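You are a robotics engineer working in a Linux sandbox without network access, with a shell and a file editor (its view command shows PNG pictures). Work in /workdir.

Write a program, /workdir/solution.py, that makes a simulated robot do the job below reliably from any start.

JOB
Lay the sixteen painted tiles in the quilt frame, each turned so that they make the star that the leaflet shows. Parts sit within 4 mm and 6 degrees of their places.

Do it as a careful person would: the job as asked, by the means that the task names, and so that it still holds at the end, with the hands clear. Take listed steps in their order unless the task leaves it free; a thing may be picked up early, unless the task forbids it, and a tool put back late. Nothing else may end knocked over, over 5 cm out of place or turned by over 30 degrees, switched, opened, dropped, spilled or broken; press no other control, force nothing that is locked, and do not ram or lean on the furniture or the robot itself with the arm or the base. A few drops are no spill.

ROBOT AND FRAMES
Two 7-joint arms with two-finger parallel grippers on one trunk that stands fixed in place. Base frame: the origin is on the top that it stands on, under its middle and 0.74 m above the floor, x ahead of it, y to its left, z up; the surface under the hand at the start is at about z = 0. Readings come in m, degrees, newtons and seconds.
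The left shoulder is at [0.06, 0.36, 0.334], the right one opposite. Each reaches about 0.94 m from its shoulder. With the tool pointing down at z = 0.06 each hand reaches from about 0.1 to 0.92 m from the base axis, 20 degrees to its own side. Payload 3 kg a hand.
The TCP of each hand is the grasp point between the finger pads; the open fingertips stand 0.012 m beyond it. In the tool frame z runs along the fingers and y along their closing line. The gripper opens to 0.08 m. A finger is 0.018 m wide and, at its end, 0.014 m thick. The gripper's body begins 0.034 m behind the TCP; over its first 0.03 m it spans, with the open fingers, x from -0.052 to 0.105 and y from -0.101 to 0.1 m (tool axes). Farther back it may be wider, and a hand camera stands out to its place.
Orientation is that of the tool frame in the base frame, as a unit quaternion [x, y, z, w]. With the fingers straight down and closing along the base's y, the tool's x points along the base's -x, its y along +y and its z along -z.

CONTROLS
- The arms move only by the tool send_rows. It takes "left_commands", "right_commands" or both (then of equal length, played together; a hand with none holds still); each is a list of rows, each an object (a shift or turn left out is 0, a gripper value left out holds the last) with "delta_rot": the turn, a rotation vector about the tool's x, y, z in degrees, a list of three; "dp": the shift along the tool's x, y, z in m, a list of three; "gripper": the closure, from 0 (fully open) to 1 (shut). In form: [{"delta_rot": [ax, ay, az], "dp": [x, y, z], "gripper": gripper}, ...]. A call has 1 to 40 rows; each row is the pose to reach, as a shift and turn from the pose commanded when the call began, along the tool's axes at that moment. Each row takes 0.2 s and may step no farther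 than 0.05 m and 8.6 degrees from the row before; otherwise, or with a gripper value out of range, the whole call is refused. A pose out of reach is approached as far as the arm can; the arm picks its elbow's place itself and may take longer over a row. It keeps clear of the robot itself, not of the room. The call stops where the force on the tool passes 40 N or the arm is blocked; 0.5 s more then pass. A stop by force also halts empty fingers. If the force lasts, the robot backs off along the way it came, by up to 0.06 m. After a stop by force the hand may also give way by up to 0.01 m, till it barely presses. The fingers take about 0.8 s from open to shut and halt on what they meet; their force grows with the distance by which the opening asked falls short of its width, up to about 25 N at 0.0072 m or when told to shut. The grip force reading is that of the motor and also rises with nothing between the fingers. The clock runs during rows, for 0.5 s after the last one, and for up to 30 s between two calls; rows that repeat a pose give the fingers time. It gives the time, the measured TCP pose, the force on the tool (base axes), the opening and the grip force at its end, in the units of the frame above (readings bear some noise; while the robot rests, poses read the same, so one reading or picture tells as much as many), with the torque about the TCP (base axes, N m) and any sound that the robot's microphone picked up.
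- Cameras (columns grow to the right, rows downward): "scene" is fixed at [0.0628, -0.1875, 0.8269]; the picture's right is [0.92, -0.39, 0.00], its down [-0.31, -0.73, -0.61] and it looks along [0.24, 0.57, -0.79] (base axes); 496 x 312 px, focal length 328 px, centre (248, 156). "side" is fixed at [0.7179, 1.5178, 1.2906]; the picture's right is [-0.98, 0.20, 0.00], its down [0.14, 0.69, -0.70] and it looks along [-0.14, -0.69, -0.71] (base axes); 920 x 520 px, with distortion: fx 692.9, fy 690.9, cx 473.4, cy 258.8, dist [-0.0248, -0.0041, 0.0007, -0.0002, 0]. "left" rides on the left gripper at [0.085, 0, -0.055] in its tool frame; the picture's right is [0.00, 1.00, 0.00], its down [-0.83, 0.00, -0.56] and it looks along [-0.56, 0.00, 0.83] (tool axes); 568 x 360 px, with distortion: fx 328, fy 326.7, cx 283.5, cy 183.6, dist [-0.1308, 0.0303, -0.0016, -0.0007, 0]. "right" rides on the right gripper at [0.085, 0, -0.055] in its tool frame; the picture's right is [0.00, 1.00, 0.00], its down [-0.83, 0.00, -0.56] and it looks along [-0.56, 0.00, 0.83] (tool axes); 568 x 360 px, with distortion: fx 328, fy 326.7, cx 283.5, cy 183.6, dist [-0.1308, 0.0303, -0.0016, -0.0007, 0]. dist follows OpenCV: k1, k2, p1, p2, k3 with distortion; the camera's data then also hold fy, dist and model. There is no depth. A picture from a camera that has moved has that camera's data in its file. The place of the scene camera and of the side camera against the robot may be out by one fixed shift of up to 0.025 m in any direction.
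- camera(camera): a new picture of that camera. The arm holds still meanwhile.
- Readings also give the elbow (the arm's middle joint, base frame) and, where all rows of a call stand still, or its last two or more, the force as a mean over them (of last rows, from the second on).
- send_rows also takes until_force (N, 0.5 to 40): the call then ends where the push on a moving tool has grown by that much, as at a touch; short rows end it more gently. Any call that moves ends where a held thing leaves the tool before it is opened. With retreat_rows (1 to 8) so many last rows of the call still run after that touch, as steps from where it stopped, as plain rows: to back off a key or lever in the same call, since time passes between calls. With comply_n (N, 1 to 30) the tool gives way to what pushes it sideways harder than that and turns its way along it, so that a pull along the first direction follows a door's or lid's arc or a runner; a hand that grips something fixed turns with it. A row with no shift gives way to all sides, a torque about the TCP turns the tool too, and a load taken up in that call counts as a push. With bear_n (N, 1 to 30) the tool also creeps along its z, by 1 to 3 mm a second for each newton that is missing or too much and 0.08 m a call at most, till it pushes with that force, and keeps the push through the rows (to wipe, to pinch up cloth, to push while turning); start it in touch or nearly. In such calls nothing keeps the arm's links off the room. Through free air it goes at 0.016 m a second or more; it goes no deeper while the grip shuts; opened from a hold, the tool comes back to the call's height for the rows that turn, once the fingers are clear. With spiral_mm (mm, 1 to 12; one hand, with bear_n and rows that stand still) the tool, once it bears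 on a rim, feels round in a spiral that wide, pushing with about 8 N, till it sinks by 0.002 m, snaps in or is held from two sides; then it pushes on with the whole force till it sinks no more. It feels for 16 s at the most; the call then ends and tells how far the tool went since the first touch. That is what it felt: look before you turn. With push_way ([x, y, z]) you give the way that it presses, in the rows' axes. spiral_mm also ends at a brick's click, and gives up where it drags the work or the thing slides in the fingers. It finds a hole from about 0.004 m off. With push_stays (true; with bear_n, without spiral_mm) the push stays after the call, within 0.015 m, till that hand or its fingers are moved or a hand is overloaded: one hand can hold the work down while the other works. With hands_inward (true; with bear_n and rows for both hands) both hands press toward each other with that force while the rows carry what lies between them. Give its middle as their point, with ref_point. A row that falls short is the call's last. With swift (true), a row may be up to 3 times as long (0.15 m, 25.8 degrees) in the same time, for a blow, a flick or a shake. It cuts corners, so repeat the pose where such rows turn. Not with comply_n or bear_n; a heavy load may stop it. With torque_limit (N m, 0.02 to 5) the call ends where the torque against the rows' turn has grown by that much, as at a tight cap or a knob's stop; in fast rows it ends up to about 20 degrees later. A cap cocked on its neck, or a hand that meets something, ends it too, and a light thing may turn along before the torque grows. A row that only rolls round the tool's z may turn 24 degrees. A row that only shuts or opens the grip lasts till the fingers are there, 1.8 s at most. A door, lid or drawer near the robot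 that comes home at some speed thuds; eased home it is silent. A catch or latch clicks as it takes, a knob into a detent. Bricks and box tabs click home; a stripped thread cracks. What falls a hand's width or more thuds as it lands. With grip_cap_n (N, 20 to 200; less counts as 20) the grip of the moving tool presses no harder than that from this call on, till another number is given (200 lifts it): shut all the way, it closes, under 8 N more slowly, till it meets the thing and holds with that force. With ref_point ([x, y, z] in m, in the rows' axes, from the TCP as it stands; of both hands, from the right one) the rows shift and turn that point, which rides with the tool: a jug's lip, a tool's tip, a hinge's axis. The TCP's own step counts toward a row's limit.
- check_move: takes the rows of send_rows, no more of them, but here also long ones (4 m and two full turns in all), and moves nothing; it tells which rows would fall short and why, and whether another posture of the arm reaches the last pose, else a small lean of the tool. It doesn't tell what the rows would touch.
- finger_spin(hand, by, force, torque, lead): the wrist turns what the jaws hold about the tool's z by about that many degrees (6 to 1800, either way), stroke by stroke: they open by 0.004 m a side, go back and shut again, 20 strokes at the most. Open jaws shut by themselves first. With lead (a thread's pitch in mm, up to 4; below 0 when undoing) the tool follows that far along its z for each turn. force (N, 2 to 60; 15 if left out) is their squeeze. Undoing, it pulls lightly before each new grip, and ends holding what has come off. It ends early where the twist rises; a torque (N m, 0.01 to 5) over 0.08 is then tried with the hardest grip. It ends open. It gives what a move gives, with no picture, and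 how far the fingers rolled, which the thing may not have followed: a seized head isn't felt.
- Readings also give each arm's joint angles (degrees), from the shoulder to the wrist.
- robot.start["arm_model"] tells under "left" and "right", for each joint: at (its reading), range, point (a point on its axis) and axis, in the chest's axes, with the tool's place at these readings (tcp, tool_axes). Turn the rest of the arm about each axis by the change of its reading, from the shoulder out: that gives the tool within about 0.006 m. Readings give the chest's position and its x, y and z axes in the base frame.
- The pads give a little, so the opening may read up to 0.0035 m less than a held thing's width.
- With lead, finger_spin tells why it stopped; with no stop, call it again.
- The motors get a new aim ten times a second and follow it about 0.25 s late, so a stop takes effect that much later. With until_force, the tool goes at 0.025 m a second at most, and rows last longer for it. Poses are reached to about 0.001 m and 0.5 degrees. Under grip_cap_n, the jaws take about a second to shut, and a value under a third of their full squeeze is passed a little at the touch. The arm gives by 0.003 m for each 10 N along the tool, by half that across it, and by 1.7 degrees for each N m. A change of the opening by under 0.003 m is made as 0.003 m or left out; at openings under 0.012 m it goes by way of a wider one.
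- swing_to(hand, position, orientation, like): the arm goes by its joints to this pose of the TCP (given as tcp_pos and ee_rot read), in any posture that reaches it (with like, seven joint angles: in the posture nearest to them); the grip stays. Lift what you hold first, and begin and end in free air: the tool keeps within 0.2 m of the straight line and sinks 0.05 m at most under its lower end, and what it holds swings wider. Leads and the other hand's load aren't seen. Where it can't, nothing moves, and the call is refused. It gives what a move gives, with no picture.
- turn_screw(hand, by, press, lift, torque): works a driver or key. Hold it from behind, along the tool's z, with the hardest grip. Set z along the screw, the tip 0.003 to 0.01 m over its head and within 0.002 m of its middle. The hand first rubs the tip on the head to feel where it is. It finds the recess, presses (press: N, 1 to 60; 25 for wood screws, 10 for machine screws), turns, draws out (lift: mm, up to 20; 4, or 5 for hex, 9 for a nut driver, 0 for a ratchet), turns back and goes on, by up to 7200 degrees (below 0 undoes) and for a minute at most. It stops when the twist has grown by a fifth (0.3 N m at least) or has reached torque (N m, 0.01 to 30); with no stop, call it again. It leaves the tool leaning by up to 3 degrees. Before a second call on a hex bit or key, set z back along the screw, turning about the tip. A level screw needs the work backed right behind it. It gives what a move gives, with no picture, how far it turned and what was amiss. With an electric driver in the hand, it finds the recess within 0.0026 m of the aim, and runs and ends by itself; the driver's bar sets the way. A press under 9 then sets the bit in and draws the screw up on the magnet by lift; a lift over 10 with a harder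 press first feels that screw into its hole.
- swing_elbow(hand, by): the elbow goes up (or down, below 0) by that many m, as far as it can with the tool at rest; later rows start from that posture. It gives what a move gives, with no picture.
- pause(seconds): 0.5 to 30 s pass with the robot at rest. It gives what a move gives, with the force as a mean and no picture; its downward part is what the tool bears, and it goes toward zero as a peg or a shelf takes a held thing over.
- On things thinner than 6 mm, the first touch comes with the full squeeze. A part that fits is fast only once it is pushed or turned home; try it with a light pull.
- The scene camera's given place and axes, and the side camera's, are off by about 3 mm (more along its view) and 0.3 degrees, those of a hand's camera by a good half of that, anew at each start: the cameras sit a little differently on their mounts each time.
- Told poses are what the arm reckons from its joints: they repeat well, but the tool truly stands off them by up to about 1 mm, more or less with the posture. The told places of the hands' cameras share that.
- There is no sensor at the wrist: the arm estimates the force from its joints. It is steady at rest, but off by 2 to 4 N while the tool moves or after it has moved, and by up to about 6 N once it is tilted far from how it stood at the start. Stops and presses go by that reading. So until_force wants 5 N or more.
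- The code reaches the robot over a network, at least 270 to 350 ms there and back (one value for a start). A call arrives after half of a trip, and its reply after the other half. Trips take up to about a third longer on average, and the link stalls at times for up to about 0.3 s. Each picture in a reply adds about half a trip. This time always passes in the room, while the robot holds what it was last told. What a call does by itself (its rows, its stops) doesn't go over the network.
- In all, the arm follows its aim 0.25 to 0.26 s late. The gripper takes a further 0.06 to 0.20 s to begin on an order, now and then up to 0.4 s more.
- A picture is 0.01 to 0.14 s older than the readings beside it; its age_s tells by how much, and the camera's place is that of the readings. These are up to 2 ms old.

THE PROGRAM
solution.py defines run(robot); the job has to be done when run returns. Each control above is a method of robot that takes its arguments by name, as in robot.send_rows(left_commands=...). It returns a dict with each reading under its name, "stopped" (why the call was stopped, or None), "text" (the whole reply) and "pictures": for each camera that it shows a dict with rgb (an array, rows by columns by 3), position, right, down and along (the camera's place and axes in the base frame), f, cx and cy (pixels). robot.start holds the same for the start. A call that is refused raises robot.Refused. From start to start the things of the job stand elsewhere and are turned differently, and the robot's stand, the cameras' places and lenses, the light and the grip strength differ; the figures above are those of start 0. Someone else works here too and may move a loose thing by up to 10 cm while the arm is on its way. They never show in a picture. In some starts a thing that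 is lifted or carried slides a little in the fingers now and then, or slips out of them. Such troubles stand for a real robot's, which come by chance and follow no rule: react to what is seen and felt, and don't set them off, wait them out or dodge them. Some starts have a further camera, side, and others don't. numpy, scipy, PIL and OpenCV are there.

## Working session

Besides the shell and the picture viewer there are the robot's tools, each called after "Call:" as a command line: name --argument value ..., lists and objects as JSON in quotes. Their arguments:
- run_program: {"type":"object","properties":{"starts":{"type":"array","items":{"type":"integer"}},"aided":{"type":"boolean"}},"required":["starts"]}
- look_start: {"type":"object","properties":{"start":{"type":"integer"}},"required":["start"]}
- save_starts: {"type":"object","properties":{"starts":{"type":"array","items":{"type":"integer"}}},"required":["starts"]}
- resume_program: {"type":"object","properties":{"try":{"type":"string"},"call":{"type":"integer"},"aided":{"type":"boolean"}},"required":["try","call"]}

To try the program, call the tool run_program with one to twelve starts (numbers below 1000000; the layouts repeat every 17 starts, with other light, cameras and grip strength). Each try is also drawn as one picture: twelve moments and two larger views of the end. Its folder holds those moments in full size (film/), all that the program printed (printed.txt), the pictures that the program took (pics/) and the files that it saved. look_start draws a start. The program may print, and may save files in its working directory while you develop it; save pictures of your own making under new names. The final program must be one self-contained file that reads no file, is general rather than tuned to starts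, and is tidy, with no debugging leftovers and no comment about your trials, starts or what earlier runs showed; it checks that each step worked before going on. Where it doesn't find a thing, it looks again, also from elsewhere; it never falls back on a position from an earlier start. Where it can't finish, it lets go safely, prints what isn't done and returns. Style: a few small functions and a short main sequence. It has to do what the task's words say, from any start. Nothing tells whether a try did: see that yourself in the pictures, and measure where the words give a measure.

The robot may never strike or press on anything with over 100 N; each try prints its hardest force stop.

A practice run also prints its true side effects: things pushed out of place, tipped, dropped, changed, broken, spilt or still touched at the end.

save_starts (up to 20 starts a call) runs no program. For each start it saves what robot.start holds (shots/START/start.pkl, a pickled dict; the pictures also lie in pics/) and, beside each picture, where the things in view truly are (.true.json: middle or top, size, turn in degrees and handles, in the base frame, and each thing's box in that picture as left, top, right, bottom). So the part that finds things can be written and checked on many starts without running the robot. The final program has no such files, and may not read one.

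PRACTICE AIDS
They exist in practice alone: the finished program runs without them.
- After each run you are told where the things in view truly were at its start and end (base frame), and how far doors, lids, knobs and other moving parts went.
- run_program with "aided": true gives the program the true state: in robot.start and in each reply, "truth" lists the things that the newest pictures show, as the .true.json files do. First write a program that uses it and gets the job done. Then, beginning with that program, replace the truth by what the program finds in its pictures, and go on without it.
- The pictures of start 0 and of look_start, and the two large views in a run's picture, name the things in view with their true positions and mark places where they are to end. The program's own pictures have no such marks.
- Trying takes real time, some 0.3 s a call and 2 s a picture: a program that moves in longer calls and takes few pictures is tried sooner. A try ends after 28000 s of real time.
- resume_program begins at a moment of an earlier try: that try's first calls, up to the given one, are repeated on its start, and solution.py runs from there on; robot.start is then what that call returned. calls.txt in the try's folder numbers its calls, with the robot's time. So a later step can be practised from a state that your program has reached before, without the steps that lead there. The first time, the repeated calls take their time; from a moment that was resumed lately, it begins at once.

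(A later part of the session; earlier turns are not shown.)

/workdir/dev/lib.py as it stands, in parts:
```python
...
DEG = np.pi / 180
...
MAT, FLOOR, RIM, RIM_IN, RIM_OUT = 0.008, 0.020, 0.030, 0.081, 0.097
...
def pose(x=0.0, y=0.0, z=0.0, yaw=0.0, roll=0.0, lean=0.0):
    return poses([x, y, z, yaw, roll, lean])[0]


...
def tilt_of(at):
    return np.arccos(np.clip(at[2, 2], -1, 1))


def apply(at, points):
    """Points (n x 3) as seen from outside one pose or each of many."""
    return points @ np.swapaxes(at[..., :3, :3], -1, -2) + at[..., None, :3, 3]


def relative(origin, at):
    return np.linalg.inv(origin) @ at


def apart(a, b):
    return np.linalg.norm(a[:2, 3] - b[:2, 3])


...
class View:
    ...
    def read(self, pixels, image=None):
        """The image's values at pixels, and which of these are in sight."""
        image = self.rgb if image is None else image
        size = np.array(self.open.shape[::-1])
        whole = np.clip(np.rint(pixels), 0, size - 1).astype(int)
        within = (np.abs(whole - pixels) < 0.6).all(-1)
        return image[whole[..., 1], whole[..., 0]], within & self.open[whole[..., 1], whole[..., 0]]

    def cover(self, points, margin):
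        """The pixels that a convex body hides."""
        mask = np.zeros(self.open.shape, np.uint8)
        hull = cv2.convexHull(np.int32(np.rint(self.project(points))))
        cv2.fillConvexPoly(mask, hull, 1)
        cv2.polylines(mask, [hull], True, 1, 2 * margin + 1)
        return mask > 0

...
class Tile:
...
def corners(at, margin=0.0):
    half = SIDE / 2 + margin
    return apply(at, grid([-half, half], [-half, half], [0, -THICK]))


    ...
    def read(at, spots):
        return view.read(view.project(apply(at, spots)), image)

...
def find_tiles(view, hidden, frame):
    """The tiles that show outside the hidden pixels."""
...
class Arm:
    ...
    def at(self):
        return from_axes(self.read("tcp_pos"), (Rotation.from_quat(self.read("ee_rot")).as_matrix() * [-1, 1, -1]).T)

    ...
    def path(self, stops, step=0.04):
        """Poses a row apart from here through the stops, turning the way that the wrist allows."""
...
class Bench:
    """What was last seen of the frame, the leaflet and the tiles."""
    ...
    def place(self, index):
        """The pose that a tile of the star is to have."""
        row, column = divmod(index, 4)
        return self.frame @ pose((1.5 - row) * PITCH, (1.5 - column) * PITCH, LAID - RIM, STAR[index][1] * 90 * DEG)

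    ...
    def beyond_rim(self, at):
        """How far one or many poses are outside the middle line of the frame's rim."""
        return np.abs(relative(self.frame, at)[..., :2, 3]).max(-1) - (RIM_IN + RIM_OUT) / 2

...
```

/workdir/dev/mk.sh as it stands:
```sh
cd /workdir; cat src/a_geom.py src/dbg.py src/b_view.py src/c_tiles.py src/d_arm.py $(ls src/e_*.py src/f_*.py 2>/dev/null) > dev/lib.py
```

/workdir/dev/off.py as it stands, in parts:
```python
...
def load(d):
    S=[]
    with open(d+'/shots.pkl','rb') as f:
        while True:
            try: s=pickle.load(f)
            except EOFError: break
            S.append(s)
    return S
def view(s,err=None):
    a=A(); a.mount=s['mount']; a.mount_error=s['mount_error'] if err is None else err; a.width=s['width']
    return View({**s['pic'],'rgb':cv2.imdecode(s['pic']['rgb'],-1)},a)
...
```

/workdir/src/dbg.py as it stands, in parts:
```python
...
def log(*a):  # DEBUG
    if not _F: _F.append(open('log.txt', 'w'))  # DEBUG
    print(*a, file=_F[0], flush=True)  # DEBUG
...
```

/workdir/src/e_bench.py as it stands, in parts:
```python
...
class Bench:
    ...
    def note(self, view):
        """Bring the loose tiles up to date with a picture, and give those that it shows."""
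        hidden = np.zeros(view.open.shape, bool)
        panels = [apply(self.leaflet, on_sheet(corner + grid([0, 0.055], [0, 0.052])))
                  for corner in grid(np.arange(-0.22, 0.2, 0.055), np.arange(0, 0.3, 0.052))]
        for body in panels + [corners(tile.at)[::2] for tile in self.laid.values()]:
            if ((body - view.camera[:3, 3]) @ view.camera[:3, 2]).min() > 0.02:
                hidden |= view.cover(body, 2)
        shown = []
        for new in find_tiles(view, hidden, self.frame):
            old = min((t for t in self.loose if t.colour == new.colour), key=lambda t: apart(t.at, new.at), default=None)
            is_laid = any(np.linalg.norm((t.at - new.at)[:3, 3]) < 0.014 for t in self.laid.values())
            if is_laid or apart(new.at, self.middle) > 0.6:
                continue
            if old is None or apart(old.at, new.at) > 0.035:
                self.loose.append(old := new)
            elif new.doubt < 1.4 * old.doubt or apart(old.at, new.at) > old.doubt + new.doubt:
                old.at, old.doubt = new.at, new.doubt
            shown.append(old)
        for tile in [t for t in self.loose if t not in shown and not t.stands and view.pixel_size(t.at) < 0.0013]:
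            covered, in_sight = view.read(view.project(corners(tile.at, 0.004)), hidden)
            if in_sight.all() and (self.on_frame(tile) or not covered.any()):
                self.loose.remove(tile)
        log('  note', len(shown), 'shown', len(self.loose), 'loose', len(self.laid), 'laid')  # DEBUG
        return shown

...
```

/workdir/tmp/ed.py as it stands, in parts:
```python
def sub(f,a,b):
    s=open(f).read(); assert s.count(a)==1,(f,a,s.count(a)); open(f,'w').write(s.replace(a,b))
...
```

```bash
cd /workdir; cat src/f_job.py
```

```text
# ---------------------------------------------------------------- looking round

def station(arm, bearing, out, yaw=0, z=HIGH):
    """A pose at a bearing (degrees) and distance from the arm's foot."""
    return arm.foot @ pose(yaw=bearing * DEG) @ pose(out, 0, z, yaw * DEG)


def ready_pose(arm):
    return station(arm, -5, 0.38, -40) if arm.name == "left" else station(arm, 61, 0.5, 29)


def unwind(arm, bench):
    """Raise the hand over everything and give the arm its upright posture."""
    if arm.at[2, 3] < HIGH - 0.02:
        travel(arm, bench, [ready_pose(arm)] + [height(moved(arm.at, far, arm.bearing(arm.at)), HIGH)
                                                for far in (0, 0.1, -0.1, 0.2)])
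    arm.swing(ready_pose(arm))


def take_turn(arm, other, bench):
    """Get one arm out of the way and the other ready for work."""
    if not other.parked:
        unwind(other, bench)
        if other.name == "left":
            other.swing(station(other, 60, 0.55), facing=-40 * DEG)
        else:
            other.swing(station(other, 0, 0.38))
        other.parked = True
    if arm.parked or abs(arm.read("joint angles")[2]) > 70:
        arm.parked = False
        unwind(arm, bench)
    if not arm.calibrated:
        calibrate(arm, bench)


def find_bench(left, right):
    """Raise both hands over everything and look for the frame and the leaflet."""
    for arm in (left, right):
        arm.go(height(arm.at, HIGH))
    right.parked = right.go(station(right, 0, 0.38))
    for bearing, lean in product((-5, 25, -35, 55), (0, 20, -15)):
        left.go(station(left, bearing, 0.33) @ pose(lean=lean * DEG))
        frame = find_frame(left.look(), station(left, bearing, 0.48), 0.26)
        if frame is None:
            continue
        for facing in sorted(quarter_turns(frame), key=lambda at: abs(left.twist(at)))[:3]:
            left.go(height(facing, HIGH) @ pose(lean=-12 * DEG))
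            leaflet = find_leaflet(left.look(), facing)
            if leaflet is not None:
                return Bench(facing, leaflet, [left.foot, right.foot, pose()])
    raise Trouble("the frame or the leaflet was not found")


def views_from(arm, bench, lookouts):
    """Pictures from those of some poses that the arm can get to."""
    for lookout in lookouts:
        try:
            travel(arm, bench, [lookout])
        except Trouble:
            continue
        yield arm.look()


def calibrate(arm, bench):
    """Find how the camera truly sits on the hand by looking at the frame from several sides."""
    if arm.name == "left":
        plan = [(-90, -0.02, 0.17, 0), (-90, 0.03, 0.09, 0), (90, 0.03, 0.09, 0), (90, -0.02, 0.17, 0),
                (0, 0.02, 0.13, 22), (0, 0.03, 0.08, 0), (0, -0.04, 0.16, 0)]
    else:
        plan = [(90, -0.13, 0.2, 0), (55, -0.11, 0.14, 0), (120, -0.1, 0.14, 0), (90, -0.2, 0.12, -10)]
    for _ in range(3):
        lookouts = [bench.frame @ pose(yaw=yaw * DEG) @ pose(x, 0, z, lean=lean * DEG) for yaw, x, z, lean in plan]
        views = list(views_from(arm, bench, lookouts))
        frame = next((at for view in views[::-1] if (at := find_frame(view, bench.frame, 0.12)) is not None), None)
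        if frame is not None and len(views) > 1:
            bench.frame, fit = frame, fit_mount(views, frame)
            if fit is not None:
                (arm.mount_error, bench.frame), arm.calibrated = fit, True
                return
    raise Trouble(f"the {arm.name} camera's views of the frame do not agree")


def survey(arm, bench, lower=0.0):
    """Look all round the frame until sixteen tiles are known."""
    lookouts = [bench.middle @ pose(0, 0, 0.25 - lower, yaw * DEG) for yaw in (-140, -90, 75, 105)]
    lookouts += [station(arm, *spot, 0.3 - lower) for spot in [(50, 0.4, -150), (10, 0.42, -180), (-40, 0.4, -130),
                 (-55, 0.42, 0), (-10, 0.4, -30), (10, 0.55, 0), (35, 0.5, 0), (65, 0.35, 0)]]
    arm.grip(0.08)
    for view in views_from(arm, bench, lookouts):
        bench.note(view)
        known = [t.colour for t in bench.loose + list(bench.laid.values()) if t.doubt < 0.02]
        if sorted(known) == sorted(colour for colour, _ in STAR):
            break
    for t in bench.loose: log('   ', t.colour, fmt(t.at), round(t.doubt, 4))  # DEBUG


def look_down(arm, bench):
    """Rise and see, from two sides, what lies below the hand."""
    arm.go(height(arm.at, max(CARRY, arm.at[2, 3])), step=0.02)
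    arm.grip(0.08)
    above = height(arm.at, 0.2)
    lookouts = [levelled(above) @ pose(yaw=yaw * DEG) @ pose(-0.07) for yaw in (0, -80, 80, 180)]
    for view in islice(views_from(arm, bench, lookouts + [above, height(above, 0.14)]), 2):
        bench.note(view)


def frame_views(arm, bench):
    """Pictures of the whole frame from one side after another, keeping track of where it is."""
    arm.grip(0.08)
    near, far = pose(-0.03, 0, 0.145, lean=8 * DEG), pose(-0.06, 0, 0.28, lean=8 * DEG)
    plan = [(0, near), (-45, near), (0, far), (45, near), (-45, far), (0, near)]
    for yaw, lookout in plan:
        for view in views_from(arm, bench, [bench.frame @ pose(yaw=(yaw + 90 * (arm.name == "right")) * DEG) @ lookout]):
            frame = find_frame(view, bench.frame, 0.14)
            if frame is not None:
                shift, bench.frame = apart(frame, bench.frame), frame
                log(' frame', fmt(frame))  # DEBUG
                if shift < 0.015 and lookout is near:
                    yield view


def inspect(arm, bench):
    """Look at the frame: where it is, which of the tiles pressed home lie right and what else lies about."""
    view, fits = None, {index: [] for index in bench.pressed}
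    for view in islice(frame_views(arm, bench), 2):
        bench.laid, pale = {}, view.despite_glare()
        for index in bench.pressed:
            fits[index].append(fit_laid(pale, STAR[index][0], bench.place(index)))
            at, sure = surest(fits[index])
            log('   cell', index, '%.2f' % sure, fmt(relative(bench.frame @ pose(*relative(bench.frame, bench.place(index))[:3, 3]), at @ pose(yaw=-STAR[index][1] * 90 * DEG))))  # DEBUG
            if sure > SURE and bench.within(index, at, 0.0055, 5 * DEG):
                bench.laid[index] = Tile(STAR[index][0], at, 0.001)
        if len(bench.laid) == len(bench.pressed):
            break
    if view is None:
        raise Trouble("the frame is not to be seen")
    bench.loose = [tile for tile in bench.loose if tile.stands or not bench.on_frame(tile)]
    bench.note(view)


# ---------------------------------------------------------------- handling tiles

def laying_poses(arm, bench, index, held):
    """The hand's poses that put a tile, held so, in its place, the easiest first."""
    hands = [way @ np.linalg.inv(held) for way in bench.ways_round(index)]
    hands = [at for at in hands if all(angle_between(at, barred) > 30 * DEG for barred in arm.barred)]
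    return sorted((at for at in hands if in_range(arm, [at]) and tilt_of(at) < 8 * DEG
                   and bench.room(pose(z=0.0095) @ at, AJAR) > 0.001), key=lambda at: abs(arm.twist(at)))


def grips(arm, bench, tile, index):
    """Clear ways to take a tile as (cost, hand's pose, opening), the best first.

    To be laid, it is taken by its very top, so that the fingers stay above its neighbours."""
    found, others = [], bench.without(tile)
    for side, lean, upright in product(quarter_turns(tile.at), (0, -6, 12, -12, 22, -22, 32, -32, 40, 90), (0, 0.6)):
        roll = -upright * np.arcsin(side[2, 1])
        slant = pose(roll=roll) @ pose(lean=lean * DEG) @ pose(z=TIP)
        hand = side @ pose(z=-SHALLOW) @ slant
        if upright and abs(roll) < 4 * DEG or tilt_of(hand) > STEEP or not in_range(arm, [hand]):
            continue
        direct = index is not None and not lean and not upright and laying_poses(arm, others, index, relative(hand, tile.at))
        deep = np.clip(tile.at[2, 3] - MAT - 0.003 - 0.009 * np.sin(tilt_of(hand)), SHALLOW, DEEP)
        for back, depth, opening in product([0] + [0.011] * (not direct), [deep] * (not direct) + [SHALLOW, SHALLOW - 0.0012],
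                                            (OPEN, AJAR + 0.002)):
            hand = side @ pose(-back, 0, -depth) @ slant
            gap = others.room([hand @ pose(z=up) for up in (0, 0.01, 0.03, 0.05)], opening)
            if gap > 0.0007:
                twist = max(abs(arm.twist(at)) for at in [hand] + (direct or [])[:1]) / (100 * DEG)
                there = apart(arm.at, hover(hand)) < 0.03 and angle_between(arm.at, hand) < 8 * DEG
                cost = (twist ** 4 + 3 * (not direct) + abs(lean) / 8 + 5 * upright + (opening < OPEN) + (back > 0)
                        + (gap < 0.003) + (depth < SHALLOW) + 2 * bench.tries(hand, 10 * DEG) - there)
                found.append((cost, hand, opening))
                break
    return sorted(found, key=lambda grip: grip[0])


def hover(hand):
    return pose(z=0.02) @ hand @ pose(z=0.035)


def plan_grip(arm, bench, tile, index):
    """The best grip on a tile that the arm can get to, as (way, hand's pose, opening)."""
    for _, hand, opening in grips(arm, bench, tile, index)[:20]:
        way = route(arm, bench, hover(hand), [hand @ pose(z=0.015), hand])
        if way:
            return way, hand, opening
    raise OutOfReach(f"the {arm.name} hand cannot get at a {tile.colour} tile")


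def look_at(arm, bench, tile):
    """Take a close look at the tile below the hand."""
    if tile not in bench.note(arm.look()):
        bench.loose = bench.without(tile).loose
        bench.tried.append(from_axes(tile.at[:3, 3], arm.at[:3, :3].T))
        raise Trouble(f"a {tile.colour} tile is not where it was expected")
    log(' tile', tile.colour, fmt(tile.at), round(tile.doubt, 4))  # DEBUG


def approach(arm, bench, tile, index):
    """Hover over a tile until a close look bears out where it lies; gives the hand's pose and opening for it."""
    for looks in range(5):
        way, hand, opening = plan_grip(arm, bench, tile, index)
        if looks and tile.doubt < 0.005 and apart(arm.at, hover(hand)) < 0.015 and angle_between(arm.at, hand) < 10 * DEG:
            return hand, opening
        if looks > 1:
            bench.tried.append(hand)
        arm.grip(OPEN)
        if not arm.go(*way):
            raise Trouble("the arm was stopped on its way to a tile")
        look_at(arm, bench, tile)
    raise Trouble("a tile could not be made out")


def take(arm, bench, tile, index):
    """Close the fingers on a tile and give its pose in the hand."""
    hand, opening = approach(arm, bench, tile, index)
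    arm.grip(opening)
    if arm.creep(hand @ pose(z=0.02), hand) < 0.002:
        arm.grip(0)
        if arm.holds:
            bench.loose.remove(tile)
            bench.tried = [at for at in bench.tried if apart(at, hand) > 0.025]
            return relative(arm.at, tile.at)
        arm.grip(min(0.08, max(opening, arm.width + 0.008)))
    bench.tried.append(hand)
    arm.go(arm.at @ pose(z=0.015), hover(hand))
    raise Trouble("the fingers did not get hold of a tile")


def in_hand(arm, view, colour, held):
    """The pose in the hand of the tile that the fingers hold."""
    seen, sure = fit_held(view, colour, held)
    log(' held', fmt(seen), 'was', fmt(held), '%.2f' % sure)  # DEBUG
    if not arm.holds or sure < (0.5 if np.linalg.norm((seen - held)[::2, 3]) < 0.0025 else 0.8):
        raise Trouble("a tile has slid in the fingers")
    view.open &= ~view.cover(corners(view.hand @ seen), 4)
    return seen


def line_up(arm, bench, index, held):
    """Bring the held tile over its place; gives the hand's pose that lays it, from one picture of tile and frame."""
    drop_test(arm, bench, index, held)  # DEBUG
    travel(arm, bench, [height(at, CARRY) for at in laying_poses(arm, bench, index, held)], 0.03)
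    view = arm.look()
    hands = laying_poses(arm, bench, index, in_hand(arm, view, STAR[index][0], held))
    frame, support = fit_frame(view, bench.frame, (0.003, 0.001), (0.0005, 0.0005, 0.0006, 0.15 * DEG))
    log(' frame low', fmt(relative(bench.frame, frame)), support)  # DEBUG
    if not hands or support.sum() < 3 or apart(frame, bench.frame) > 0.004:
        raise Trouble("a tile could not be lined up with its place")
    return frame @ relative(bench.frame, min(hands, key=lambda at: angle_between(arm.at, at)))


def press(arm, bench, index):
    """Press the tile below the hand home with the shut fingers, and note whether it lies flat in the frame."""
    arm.grip(0)
    if arm.creep(height(levelled(arm.at), LAID + TIP)) < 0.002:
        bench.pressed.add(index)
    arm.go(height(arm.at, CARRY))


def lay(arm, bench, index, held):
    """Lower the held tile a little off its neighbours, slide it into line above the rim, sink it and let go.

    A row's inner tiles are left some slack, so that the frame is not shoved; its last tile closes it up."""
    slack = pose(*bench.frame[:3, 1] * -0.001 * (index % 4 in (1, 2)))
    hand = slack @ line_up(arm, bench, index, held)
    shifts = poses(grid(*[np.arange(-0.009, 0.0091, 0.0005)] * 2, [0], [0], [0], [0]))
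    merit = np.minimum(bench.space(shifts @ bench.place(index)), 0.0035) - 0.1 * np.linalg.norm(shifts[:, :2, 3], axis=1)
    aside = shifts[merit.argmax()] @ hand
    low = next((z for z in np.arange(0.001, 0.01, 0.0005) if bench.room(pose(z=z) @ hand, AJAR) > 0.001), 0.01)
    level = max(low, RIM - FLOOR + 0.002)
    if arm.creep(pose(z=THICK + 0.008) @ aside, pose(z=level) @ aside) > 0.002 or not arm.holds:
        raise Trouble("a tile did not go down beside its neighbours")
    arm.creep(pose(z=level) @ hand, within=0.0008)
    if not arm.holds or arm.creep(pose(z=low) @ hand) + low > level:
        raise Trouble("a tile did not go down into the frame")
    log(' release', index, 'low %.1f' % (low * 1000), fmt(relative(bench.frame, arm.at @ np.linalg.inv(hand) @ bench.place(index)) @ np.linalg.inv(pose(*relative(bench.frame, bench.place(index))[:3, 3], 0) @ pose(yaw=STAR[index][1] * 90 * DEG))), np.round((arm.at - hand)[:3, 3] @ bench.frame[:3, :3] * 1000, 1))  # DEBUG
    arm.grip(AJAR)
    arm.go(pose(z=0.016) @ arm.at)
    press(arm, bench, index)


def free_spots(arm, bench, layer):
    """Free spots on the mat beside the frame that the laying arm reaches well, the best first."""
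    spots = bench.middle @ poses(grid(np.arange(-0.06, 0.07, 0.02), np.arange(-0.32, 0.33, 0.02),
                                      [MAT + THICK - RIM], [0], [0], [0]))
    space = np.minimum(bench.space(spots), bench.beyond_rim(spots) - 0.028)
    merits = [min(gap, 0.045) - 0.05 * apart(spot, arm.at) for spot, gap in zip(spots, space)]
    return [spots[k] for k in np.argsort(merits)[::-1] if space[k] > 0.015 and 0.31 < apart(spots[k], layer.foot) < 0.68]


def set_down(arm, bench, colour, held, layer):
    """Put the held tile on a free spot, as flat as the hand allows, or failing that on whatever is below it."""
    if arm.at[2, 3] < CARRY - 0.01:
        arm.go(height(arm.at, CARRY), step=0.02)
    yaw = values_of(arm.at @ held)[3]
    holds = poses([values_of(held) * [1, 1, 1, 1, share, share] for share in (1, 0.6, 0.35)])
    hands = (pose(*spot[:3, 3], yaw + turn * DEG) @ np.linalg.inv(hold) for spot, hold, turn in
             product(free_spots(arm, bench, layer), holds, (45, -45, 0, 90, -90, 135, -135, 180)))
    ways = (route(arm, bench, height(hand, CARRY), [hand]) for hand in hands
            if bench.room([hand, pose(z=-MAT) @ hand], OPEN) > 0.001)
    arm.go(*next(filter(None, islice(ways, 40)), [arm.at]), step=0.03)
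    if not arm.holds:
        raise Trouble("a tile slipped out of the fingers")
    arm.creep(pose(z=MAT + 0.0005 - corners(arm.at @ held)[:, 2].min()) @ arm.at, within=0.003)
    bench.loose.append(Tile(colour, levelled(arm.at @ held), 0.01))
    arm.grip(OPEN)
    arm.go(arm.at @ pose(z=0.015), hover(arm.at))


def bring(arm, bench, tile, index, layer):
    """Take a tile to its place; where it is the wrong tile, arm or grip for that, take it to a better spot."""
    if arm is not layer or tile.colour != STAR[index][0]:
        index = None
    held = take(arm, bench, tile, index)
    try:
        if not arm.go(pose(z=0.005) @ arm.at @ pose(z=0.008), hover(arm.at), step=0.02):
            raise Trouble("a tile did not come up")
        if index is not None and tilt_of(held) < 4 * DEG and laying_poses(arm, bench, index, held):
            lay(arm, bench, index, held)
    finally:
        if arm.holds:
            set_down(arm, bench, tile.colour, held, layer)


def over_stroke(arm, bench, tile, strokes):
    """Hover over the start of the first stroke of the shut fingers that is clear and in reach, and give it."""
    for start, end in strokes:
        clear = bench.without(tile).room(np.linspace(start, end, 5), 0) > 0.001
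        way = clear and route(arm, bench, hover(start), [pose(z=0.012) @ start, start, end])
        if way and arm.go(*way):
            return start, end
    raise Trouble(f"the fingers cannot get at a {tile.colour} tile")


def settle(arm, bench, tile, index):
    """Push a tile that lies nearly right into its place, from the side on which it stands out, and press it home."""
    def stands_out(side):
        seen = relative(side, tile.at)
        return corners(seen)[:, 0].max() - SIDE / 2 - 0.02 * seen[0, 2]
    side = max(quarter_turns(bench.place(index)), key=stands_out)
    log('SETTLE', index, tile.colour, fmt(relative(side, tile.at)), '%.1f' % (stands_out(side) * 1000))  # DEBUG
    bench.tried.append(tile.at)
    arm.grip(0)
    if stands_out(side) > 0.0025:
        ends = [side @ pose(SIDE / 2 + half - 0.0015, relative(side, tile.at)[1, 3], TIP + z, yaw * DEG)
                for z in (-0.0035, 0.002) for yaw, half in ((0, 0.009), (180, 0.009), (90, 0.014), (-90, 0.014))]
        back = pose(*side[:3, 0] * (stands_out(side) + 0.006))
        start, end = over_stroke(arm, bench, tile, [(back @ end, end) for end in ends])
        if arm.creep(pose(z=0.02) @ start, start) < 0.002:
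            arm.creep(end)
        arm.go(pose(z=0.005) @ start, height(start, CARRY))
    hands = sorted(quarter_turns(height(bench.place(index), CARRY)), key=lambda at: angle_between(at, arm.at))
    travel(arm, bench, hands)
    press(arm, bench, index)


def pulls(arm, bench, tile):
    """Strokes on a tile's top that draw it to more room, as the hand's poses at their start and end, the best first."""
    others, ways = bench.without(tile), []
    for way in values_of(bench.middle)[3] + np.arange(8) * 45 * DEG:
        track = np.linspace(tile.at, moved(tile.at, 0.03, way), 5)
        space = np.minimum(others.space(track), np.abs(bench.beyond_rim(track)) - 0.028)
        start, end = np.abs(relative(bench.middle, track)[[0, -1], 0, 3])
        stays_level = abs(end - start) < 0.005 or (end < max(start, 0.11) if start < 0.16 else end > start)
        if stays_level and space.min() > min(0.003, space[0] - 0.001):
            ways.append((min(space[-1], 0.03) + min(0.3, *(apart(track[-1], foot) for foot in bench.feet)), way))
    yaws = [*arm.bearing(tile.at) + np.array([0, 20, -20, 40, -40, -90]) * DEG, values_of(bench.leaflet)[3]]
    for (_, way), ahead, lean, yaw in product(sorted(ways)[:-4:-1], (0.01, -0.004), (0, 25, 40, 48, 55), yaws):
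        start = pose(*tile.at[:3, 3], yaw) @ pose(ahead, lean=lean * DEG) @ pose(-0.009, 0, TIP)
        yield start, moved(start, 0.024, way)


def pull_out(arm, bench, tile):
    """Set the shut fingers on a tile that no hand can grip and draw it, in short strokes, to where there is more room."""
    log('PULL', tile.colour, fmt(tile.at))  # DEBUG
    arm.grip(OPEN)
    over_stroke(arm, bench, tile, pulls(arm, bench, tile))
    look_at(arm, bench, tile)
    origin = tile.at
    for _ in range(5):
        start, end = over_stroke(arm, bench, tile, pulls(arm, bench, tile))
        arm.grip(0)
        arm.creep(pose(z=0.012) @ start, pose(z=-0.003) @ start, within=0.005)
        arm.go(*(height(at, arm.at[2, 3] - 0.0015) for at in (start, end)), step=0.002, until_force=3 * TOUCH)
        arm.go(pose(z=0.012) @ arm.at, hover(end))
        arm.grip(OPEN)
        tile.doubt = 0.02
        look_at(arm, bench, tile)
        if apart(tile.at, origin) > 0.028:
            break


def choose_tile(arm, bench, index):
    """A stray tile on the frame, else the easiest one of the place's colour, or None."""
    def effort(tile):
        return (2 * bench.tries(tile.at) + 5 * apart(tile.at, bench.frame) + 50 * tile.doubt
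                + 40 * max(0, 0.3 - apart(tile.at, arm.foot)) + min([g[0] for g in grips(arm, bench, tile, index)] + [12]))
    return bench.stray() or min((t for t in bench.loose if t.colour == STAR[index][0]), key=effort, default=None)


def fill(left, right, bench, index):
    """Do the next thing towards filling a place."""
    bench.pressed.discard(index)
    left.barred = [hand for hand in quarter_turns(bench.place(index) @ pose(z=TIP))
                   if not route(left, bench, height(hand, CARRY), [hand])]
    layer, helper = (left, right) if len(left.barred) < 3 else (right, left)
    if layer is right:
        take_turn(right, left, bench)
        inspect(right, bench)
    tile = choose_tile(layer, bench, index)
    if tile is None:
        take_turn(left, right, bench)
        bench.tried.append(left.foot)
        log('SURVEY')  # DEBUG
        return survey(left, bench, 0.04 * (bench.tries(left.foot) % 3))
    if bench.nearly_laid(tile, index) and bench.tries(tile.at) % 4 < 3:
        return settle(layer, bench, tile, index)
    log('PLACE', index, tile.colour, fmt(tile.at), 'r %.3f' % apart(tile.at, left.foot), layer.name, len(left.barred))  # DEBUG
    for arm, other in ((layer, helper), (helper, layer)):
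        if grips(arm, bench, tile, None):
            if arm is right: log('RIGHT')  # DEBUG
            take_turn(arm, other, bench)
            with suppress(OutOfReach):
                return bring(arm, bench, tile, index, layer)
    bench.tried.append(tile.at)
    take_turn(left, right, bench)
    pull_out(left, bench, tile)


def lay_star(left, right, bench):
    """Fill the places in the leaflet's order, looking at the frame after each step, while that gets anywhere."""
    most = idle = 0
    while idle < 14:
        idle += 1
        try:
            take_turn(left, right, bench)
            inspect(left, bench)
            if len(bench.laid) == len(STAR):
                return
            if len(bench.laid) > most:
                most, idle = len(bench.laid), 0
            fill(left, right, bench, bench.empty_places()[0])
        except Trouble as trouble:
            log('TROUBLE', trouble)  # DEBUG
            with suppress(Trouble):
                look_down(right if left.parked else left, bench)
    raise Trouble(f"places {sorted(k + 1 for k in bench.empty_places())} of the star are not filled")


def run(robot):
    left, right = Arm(robot, "left"), Arm(robot, "right")
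    try:
        bench = find_bench(left, right)
        calibrate(left, bench)
        survey(left, bench)
        lay_star(left, right, bench)
        print("The star is laid.")
    except Trouble as trouble:
        print(f"Not done: {trouble}.")
    for arm in (left, right):
        with suppress(Trouble):
            arm.go(height(arm.at, HIGH))
```

```bash
cd /workdir; cat tmp/ed.py; cat tmp/n.py; cat dev/off.py; cat dev/brief.py; ls runs | tail -50; nproc
```

```text
def sub(f,a,b):
    s=open(f).read(); assert s.count(a)==1,(f,a,s.count(a)); open(f,'w').write(s.replace(a,b))
def fn(f,name,text,indent=''):
    """replace a top-level function (or method with indent) by text"""
    import re
    s=open(f).read(); a=s.index('\n'+indent+'def '+name+'(')+1
    m=re.search(r'\n\n+(?='+(' {0,4}' if indent else '')+r'\S)',s[a:]); b=a+m.start() if m else len(s.rstrip('\n'))
    t=text.strip('\n')
    open(f,'w').write(s[:a]+t+s[b:] if t else s[:a]+s[b:].lstrip('\n'))
# strays near the frame: detector vs truth
import sys; sys.path.insert(0,'dev')
from off import *
import re
from multiprocessing import Pool
lib.log=lambda *a:0
def job(d):
    S=load(d); L=open(d+'/log.txt').read().split('\n'); fr=None; out=[]
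    F={}
    for n,l in enumerate(L):
        m=re.match(r'  look (\d+)',l)
        if m: k=int(m[1]); F[k]=fr
        if l.startswith(' frame ('):
            x,y,_,yaw=[float(v) for v in re.findall(r'-?[\d.]+',l)[:4]]; F[k]=fr=pose(x/1000,y/1000,RIM,yaw*DEG)
    for k,s in enumerate(S):
        if F.get(k) is None or 'line_up' in s['tag'] or 'calib' in s['tag']: continue
        if d.endswith('t21') and k>106: continue
        b=Bench(F[k],None,[]); v=view(s); hid=np.zeros(v.open.shape,bool); st=[]
        for t in s['truth']:
            if 'tile' not in t['name']: continue
            t['tilt']=min(t['tilt'],180-t['tilt'])
            p=pose(*t['centre'],t['yaw']*DEG)@pose(z=.008)
            if b.beyond_rim(p)>.04: continue
            if t['centre'][2]<.0285 and min(apart(p,b.place(i)) for i in range(16))<.0055: hid|=v.cover(corners(p)[::2],2)
            elif v.read(v.project(corners(p)))[1].all(): st.append(t)
        if not st: continue
        T=find_tiles(v,hid,F[k])
        for t in st:
            c=[(np.linalg.norm(apply(u.at,np.array([[0,0,-.008]]))[0]-t['centre']),j) for j,u in enumerate(T)]
            e,j=min(c,default=(1,0))
            if e>.03: out.append((d[-2:],k,t['tilt'],99,0,0,'miss'))
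            else: out.append((d[-2:],k,t['tilt'],round(e*1000,1),round(tilt_of(T[j].at)/DEG-t['tilt']),round(float(T[j].sure),2),T[j].colour))
    return out
R=sum(Pool(2).map(job,sorted(glob.glob('runs/'+sys.argv[1]))),[])
bad=[r for r in R if r[2]>80 or r[3]>5 or abs(r[4])>6]
print(len(R),len(bad)); print('; '.join(' '.join(map(str,r)) for r in bad))
import sys,os,glob; sys.path.insert(0,'/workdir/dev')
import lib
from lib import *
lib.log=print
class A: pass
def load(d):
    S=[]
    with open(d+'/shots.pkl','rb') as f:
        while True:
            try: s=pickle.load(f)
            except EOFError: break
            S.append(s)
    return S
def view(s,err=None):
    a=A(); a.mount=s['mount']; a.mount_error=s['mount_error'] if err is None else err; a.width=s['width']
    return View({**s['pic'],'rgb':cv2.imdecode(s['pic']['rgb'],-1)},a)
def draw(v,things=(),scale=1,gamma=.7,txt=''):
    im=np.uint8(255*(v.picture['rgb'][...,::-1]/255.)**gamma); im=cv2.resize(im,None,fx=scale,fy=scale,interpolation=cv2.INTER_CUBIC)
    for at,h,c in things:
        q=(v.project(apply(at,np.array([[h,-h,0],[h,h,0],[-h,h,0],[-h,-h,0],[h,-h,0]]+([[-h,h,0]] if h<.05 else []))))+.5)*scale-.5
        cv2.polylines(im,[np.int32(q*16)],False,c,1,cv2.LINE_AA,4)
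    im=im[::-1,::-1].copy(); cv2.putText(im,txt,(4,im.shape[0]-6),0,.6,(0,255,0),2)
    return im
def sheet(I,n,f='/workdir/tmp/a.png'):
    I=list(I)+[I[0]*0]*(-len(I)%n); cv2.imwrite(f,np.vstack([np.hstack(I[k:k+n]) for k in range(0,len(I),n)]))
def versus(colour,at,truth):
    c=apply(at,np.array([[0,0,-.008]]))[0]
    i=min([i for i in range(16) if STAR[i][0]==colour],key=lambda i:np.linalg.norm(c-truth[i]['centre'])); t=truth[i]
    return i,(c-t['centre'])*1000,wrap(np.arctan2(at[1,0],at[0,0])/DEG-t['yaw'],90 if colour=='teal' else 360),tilt_of(at)/DEG-t['tilt']
import sys,glob,re
for d in sorted(glob.glob('/workdir/runs/'+sys.argv[1])):
    out=[];look=0
    for l in open(d+'/log.txt'):
        l=l.strip()
        if l.startswith('look'): look=l.split()[1]
        elif l.startswith('PLACE'): out.append('P'+l.split()[1])
        elif l.startswith('release'): out[-1]+='+'
        elif l.startswith('SLIDE'): out.append('slide@'+look)
        elif l.startswith('ACROSS'): out.append('across')
        elif l.startswith('TROUBLE'): out.append('<%s @%s>'%(' '.join(l.split()[-4:]),look))
        elif l.split(' ')[0].isupper(): out.append(l.split()[0].lower()+'@'+look)
    print(d.split('/')[-1],' '.join(out))
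007_start0
007_start11
007_start12
007_start2
007_start3
007_start7
008_start0
008_start12
009_start0
009_start12
009_start2
009_start3
010_start11
011_start0
011_start1
011_start11
011_start12
011_start2
011_start3
011_start4
011_start5
011_start6
011_start7
011_start8
011_start9
012_start10
012_start11
012_start13
012_start14
012_start15
012_start16
012_start2
012_start7
013_start17
013_start18
013_start20
013_start21
014_start22
014_start23
014_start25
014_start26
015_start22
015_start23
015_start25
015_start26
016_start2
017_start16
017_start24
017_start28
017_start29
2
```

```bash
cd /workdir; cat > tmp/ph.py <<'E'
# phantoms and misses: detector vs truth
import sys; sys.path.insert(0,'dev')
from off import *
import re
from multiprocessing import Pool
lib.log=lambda *a:0
STEP=int(sys.argv[2])
def job(d):
    S=load(d); L=open(d+'/log.txt').read().split('\n'); fr=None; out=[]; F={}; lf=None
    for n,l in enumerate(L):
        m=re.match(r'  look (\d+)',l)
        if m: k=int(m[1]); F[k]=fr
        if l.startswith(' frame ('):
            x,y,_,yaw=[float(v) for v in re.findall(r'-?[\d.]+',l)[:4]]; F[k]=fr=pose(x/1000,y/1000,RIM,yaw*DEG)
    for k,s in enumerate(S):
        if F.get(k) is None or 'line_up' in s['tag'] or 'calib' in s['tag'] or k%STEP: continue
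        b=Bench(F[k],None,[]); v=view(s); hid=np.zeros(v.open.shape,bool); tt=[t for t in s['truth'] if 'tile' in t['name']]
        for t in tt:
            p=pose(*t['centre'],t['yaw']*DEG)@pose(z=.008)
            if t['centre'][2]<.0285 and min(apart(p,b.place(i)) for i in range(16))<.0055: hid|=v.cover(corners(p),2)
        for u in find_tiles(v,hid,F[k]):
            if relative(F[k],u.at)[0,3]>.2: continue
            c=apply(u.at,np.array([[0,0,-.008]]))[0]
            e,t=min([(np.linalg.norm(c-t['centre']),t['tilt']) for t in tt],default=(1,0))
            out.append((d[-6:],k,u.colour,round(e*1000),round(min(t,180-t)),round(tilt_of(u.at)/DEG),round(float(u.sure),2),round(u.at[2,3]*1000),round(b.beyond_rim(u.at)*1000)))
    return out
R=sum(Pool(2).map(job,sorted(glob.glob('runs/'+sys.argv[1]))),[])
pickle.dump(R,open('tmp/ph.pkl','wb'))
bad=[r for r in R if r[3]>12]
print(len(R),len(bad)); print('\n'.join(' '.join(map(str,r)) for r in bad[:60]))
print('true steep'); print('; '.join(' '.join(map(str,r[3:7])) for r in R if r[3]<=12 and r[4]>17))
E
sh dev/mk.sh; time timeout 560 python3 tmp/ph.py '017*' 5
```

```text
292 25
tart16 20 blue 18 0 2 0.8 31 69
tart16 70 teal 20 0 34 0.39 23 72
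tart16 105 red 20 18 17 0.49 12 231
tart16 190 blue 37 90 57 0.36 16 3
tart16 265 red 18 18 18 0.49 13 229
tart24 45 red 14 18 17 0.43 27 173
tart24 50 red 14 18 13 0.44 24 177
tart24 75 teal 14 0 33 0.39 18 31
tart24 100 red 18 0 95 0.59 33 28
tart24 115 red 20 0 2 0.37 13 49
tart24 120 teal 17 0 33 0.37 15 32
tart24 125 teal 16 0 7 0.57 15 40
tart24 130 teal 16 0 0 0.45 12 41
tart24 150 red 17 90 7 0.38 60 -11
tart24 155 red 15 90 7 0.42 58 -10
tart24 165 red 13 90 64 0.41 39 -24
tart24 180 red 13 90 49 0.41 57 -29
tart28 20 red 36 0 27 0.37 24 108
tart28 35 teal 24 0 4 0.4 20 201
tart28 50 blue 15 0 18 0.41 14 200
tart28 120 red 23 90 1 0.36 58 31
tart28 135 red 23 90 29 0.4 57 28
tart28 160 red 31 90 19 0.36 66 23
tart28 250 red 32 90 58 0.35 16 28
tart29 60 blue 14 11 9 0.51 13 160
true steep
12 31 30 0.7; 5 18 17 0.72; 3 18 20 0.88; 3 18 20 0.83; 3 18 18 0.88; 10 18 18 0.58; 4 18 17 0.76; 2 18 14 0.89; 5 18 20 0.87; 4 18 18 0.62; 2 18 18 0.7; 1 31 32 0.59; 5 31 30 0.73; 10 18 19 0.6; 6 32 30 0.72; 1 32 33 0.51; 1 90 91 0.82; 1 25 25 0.71; 7 90 101 0.41; 9 90 92 0.36; 3 43 43 0.62; 5 43 17 0.39; 9 90 96 0.43; 6 90 91 0.68; 2 90 92 0.45; 2 90 94 0.44; 3 90 101 0.38; 3 90 94 0.41; 3 90 100 0.39; 3 90 100 0.39; 3 90 101 0.39; 4 90 98 0.44; 3 90 94 0.46; 2 90 94 0.37; 3 90 101 0.41; 3 90 101 0.39; 3 90 97 0.43; 3 90 100 0.4; 3 90 94 0.47; 3 90 98 0.44; 3 90 95 0.39; 1 29 25 0.48; 1 29 26 0.55; 11 18 52 0.38
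real	3m47.322s
user	6m55.034s
sys	0m2.254s
```

```bash
cd /workdir; python3 - <<'E'
import sys; sys.path.insert(0,'tmp')
from ed import *
sub('src/e_bench.py','[corners(tile.at)[::2] for tile in self.laid.values()]','[corners(tile.at) for tile in self.laid.values()]')
E
sh dev/mk.sh; cat dev/show.py; cd dev; python3 show.py '017*t24' 100 125 75 '017*t28' 20 35 '017*t16' 70
```

```text
from off import *
I=[];S=None
for a in sys.argv[1:]:
    if not a.isdigit(): d=glob.glob('/workdir/runs/'+a)[0]; S=load(d); continue
    I.append(draw(view(S[int(a)]),txt=d.split('start')[-1]+': '+a+' '+S[int(a)]['tag']))
sheet(I,min(3,len(I)))
```

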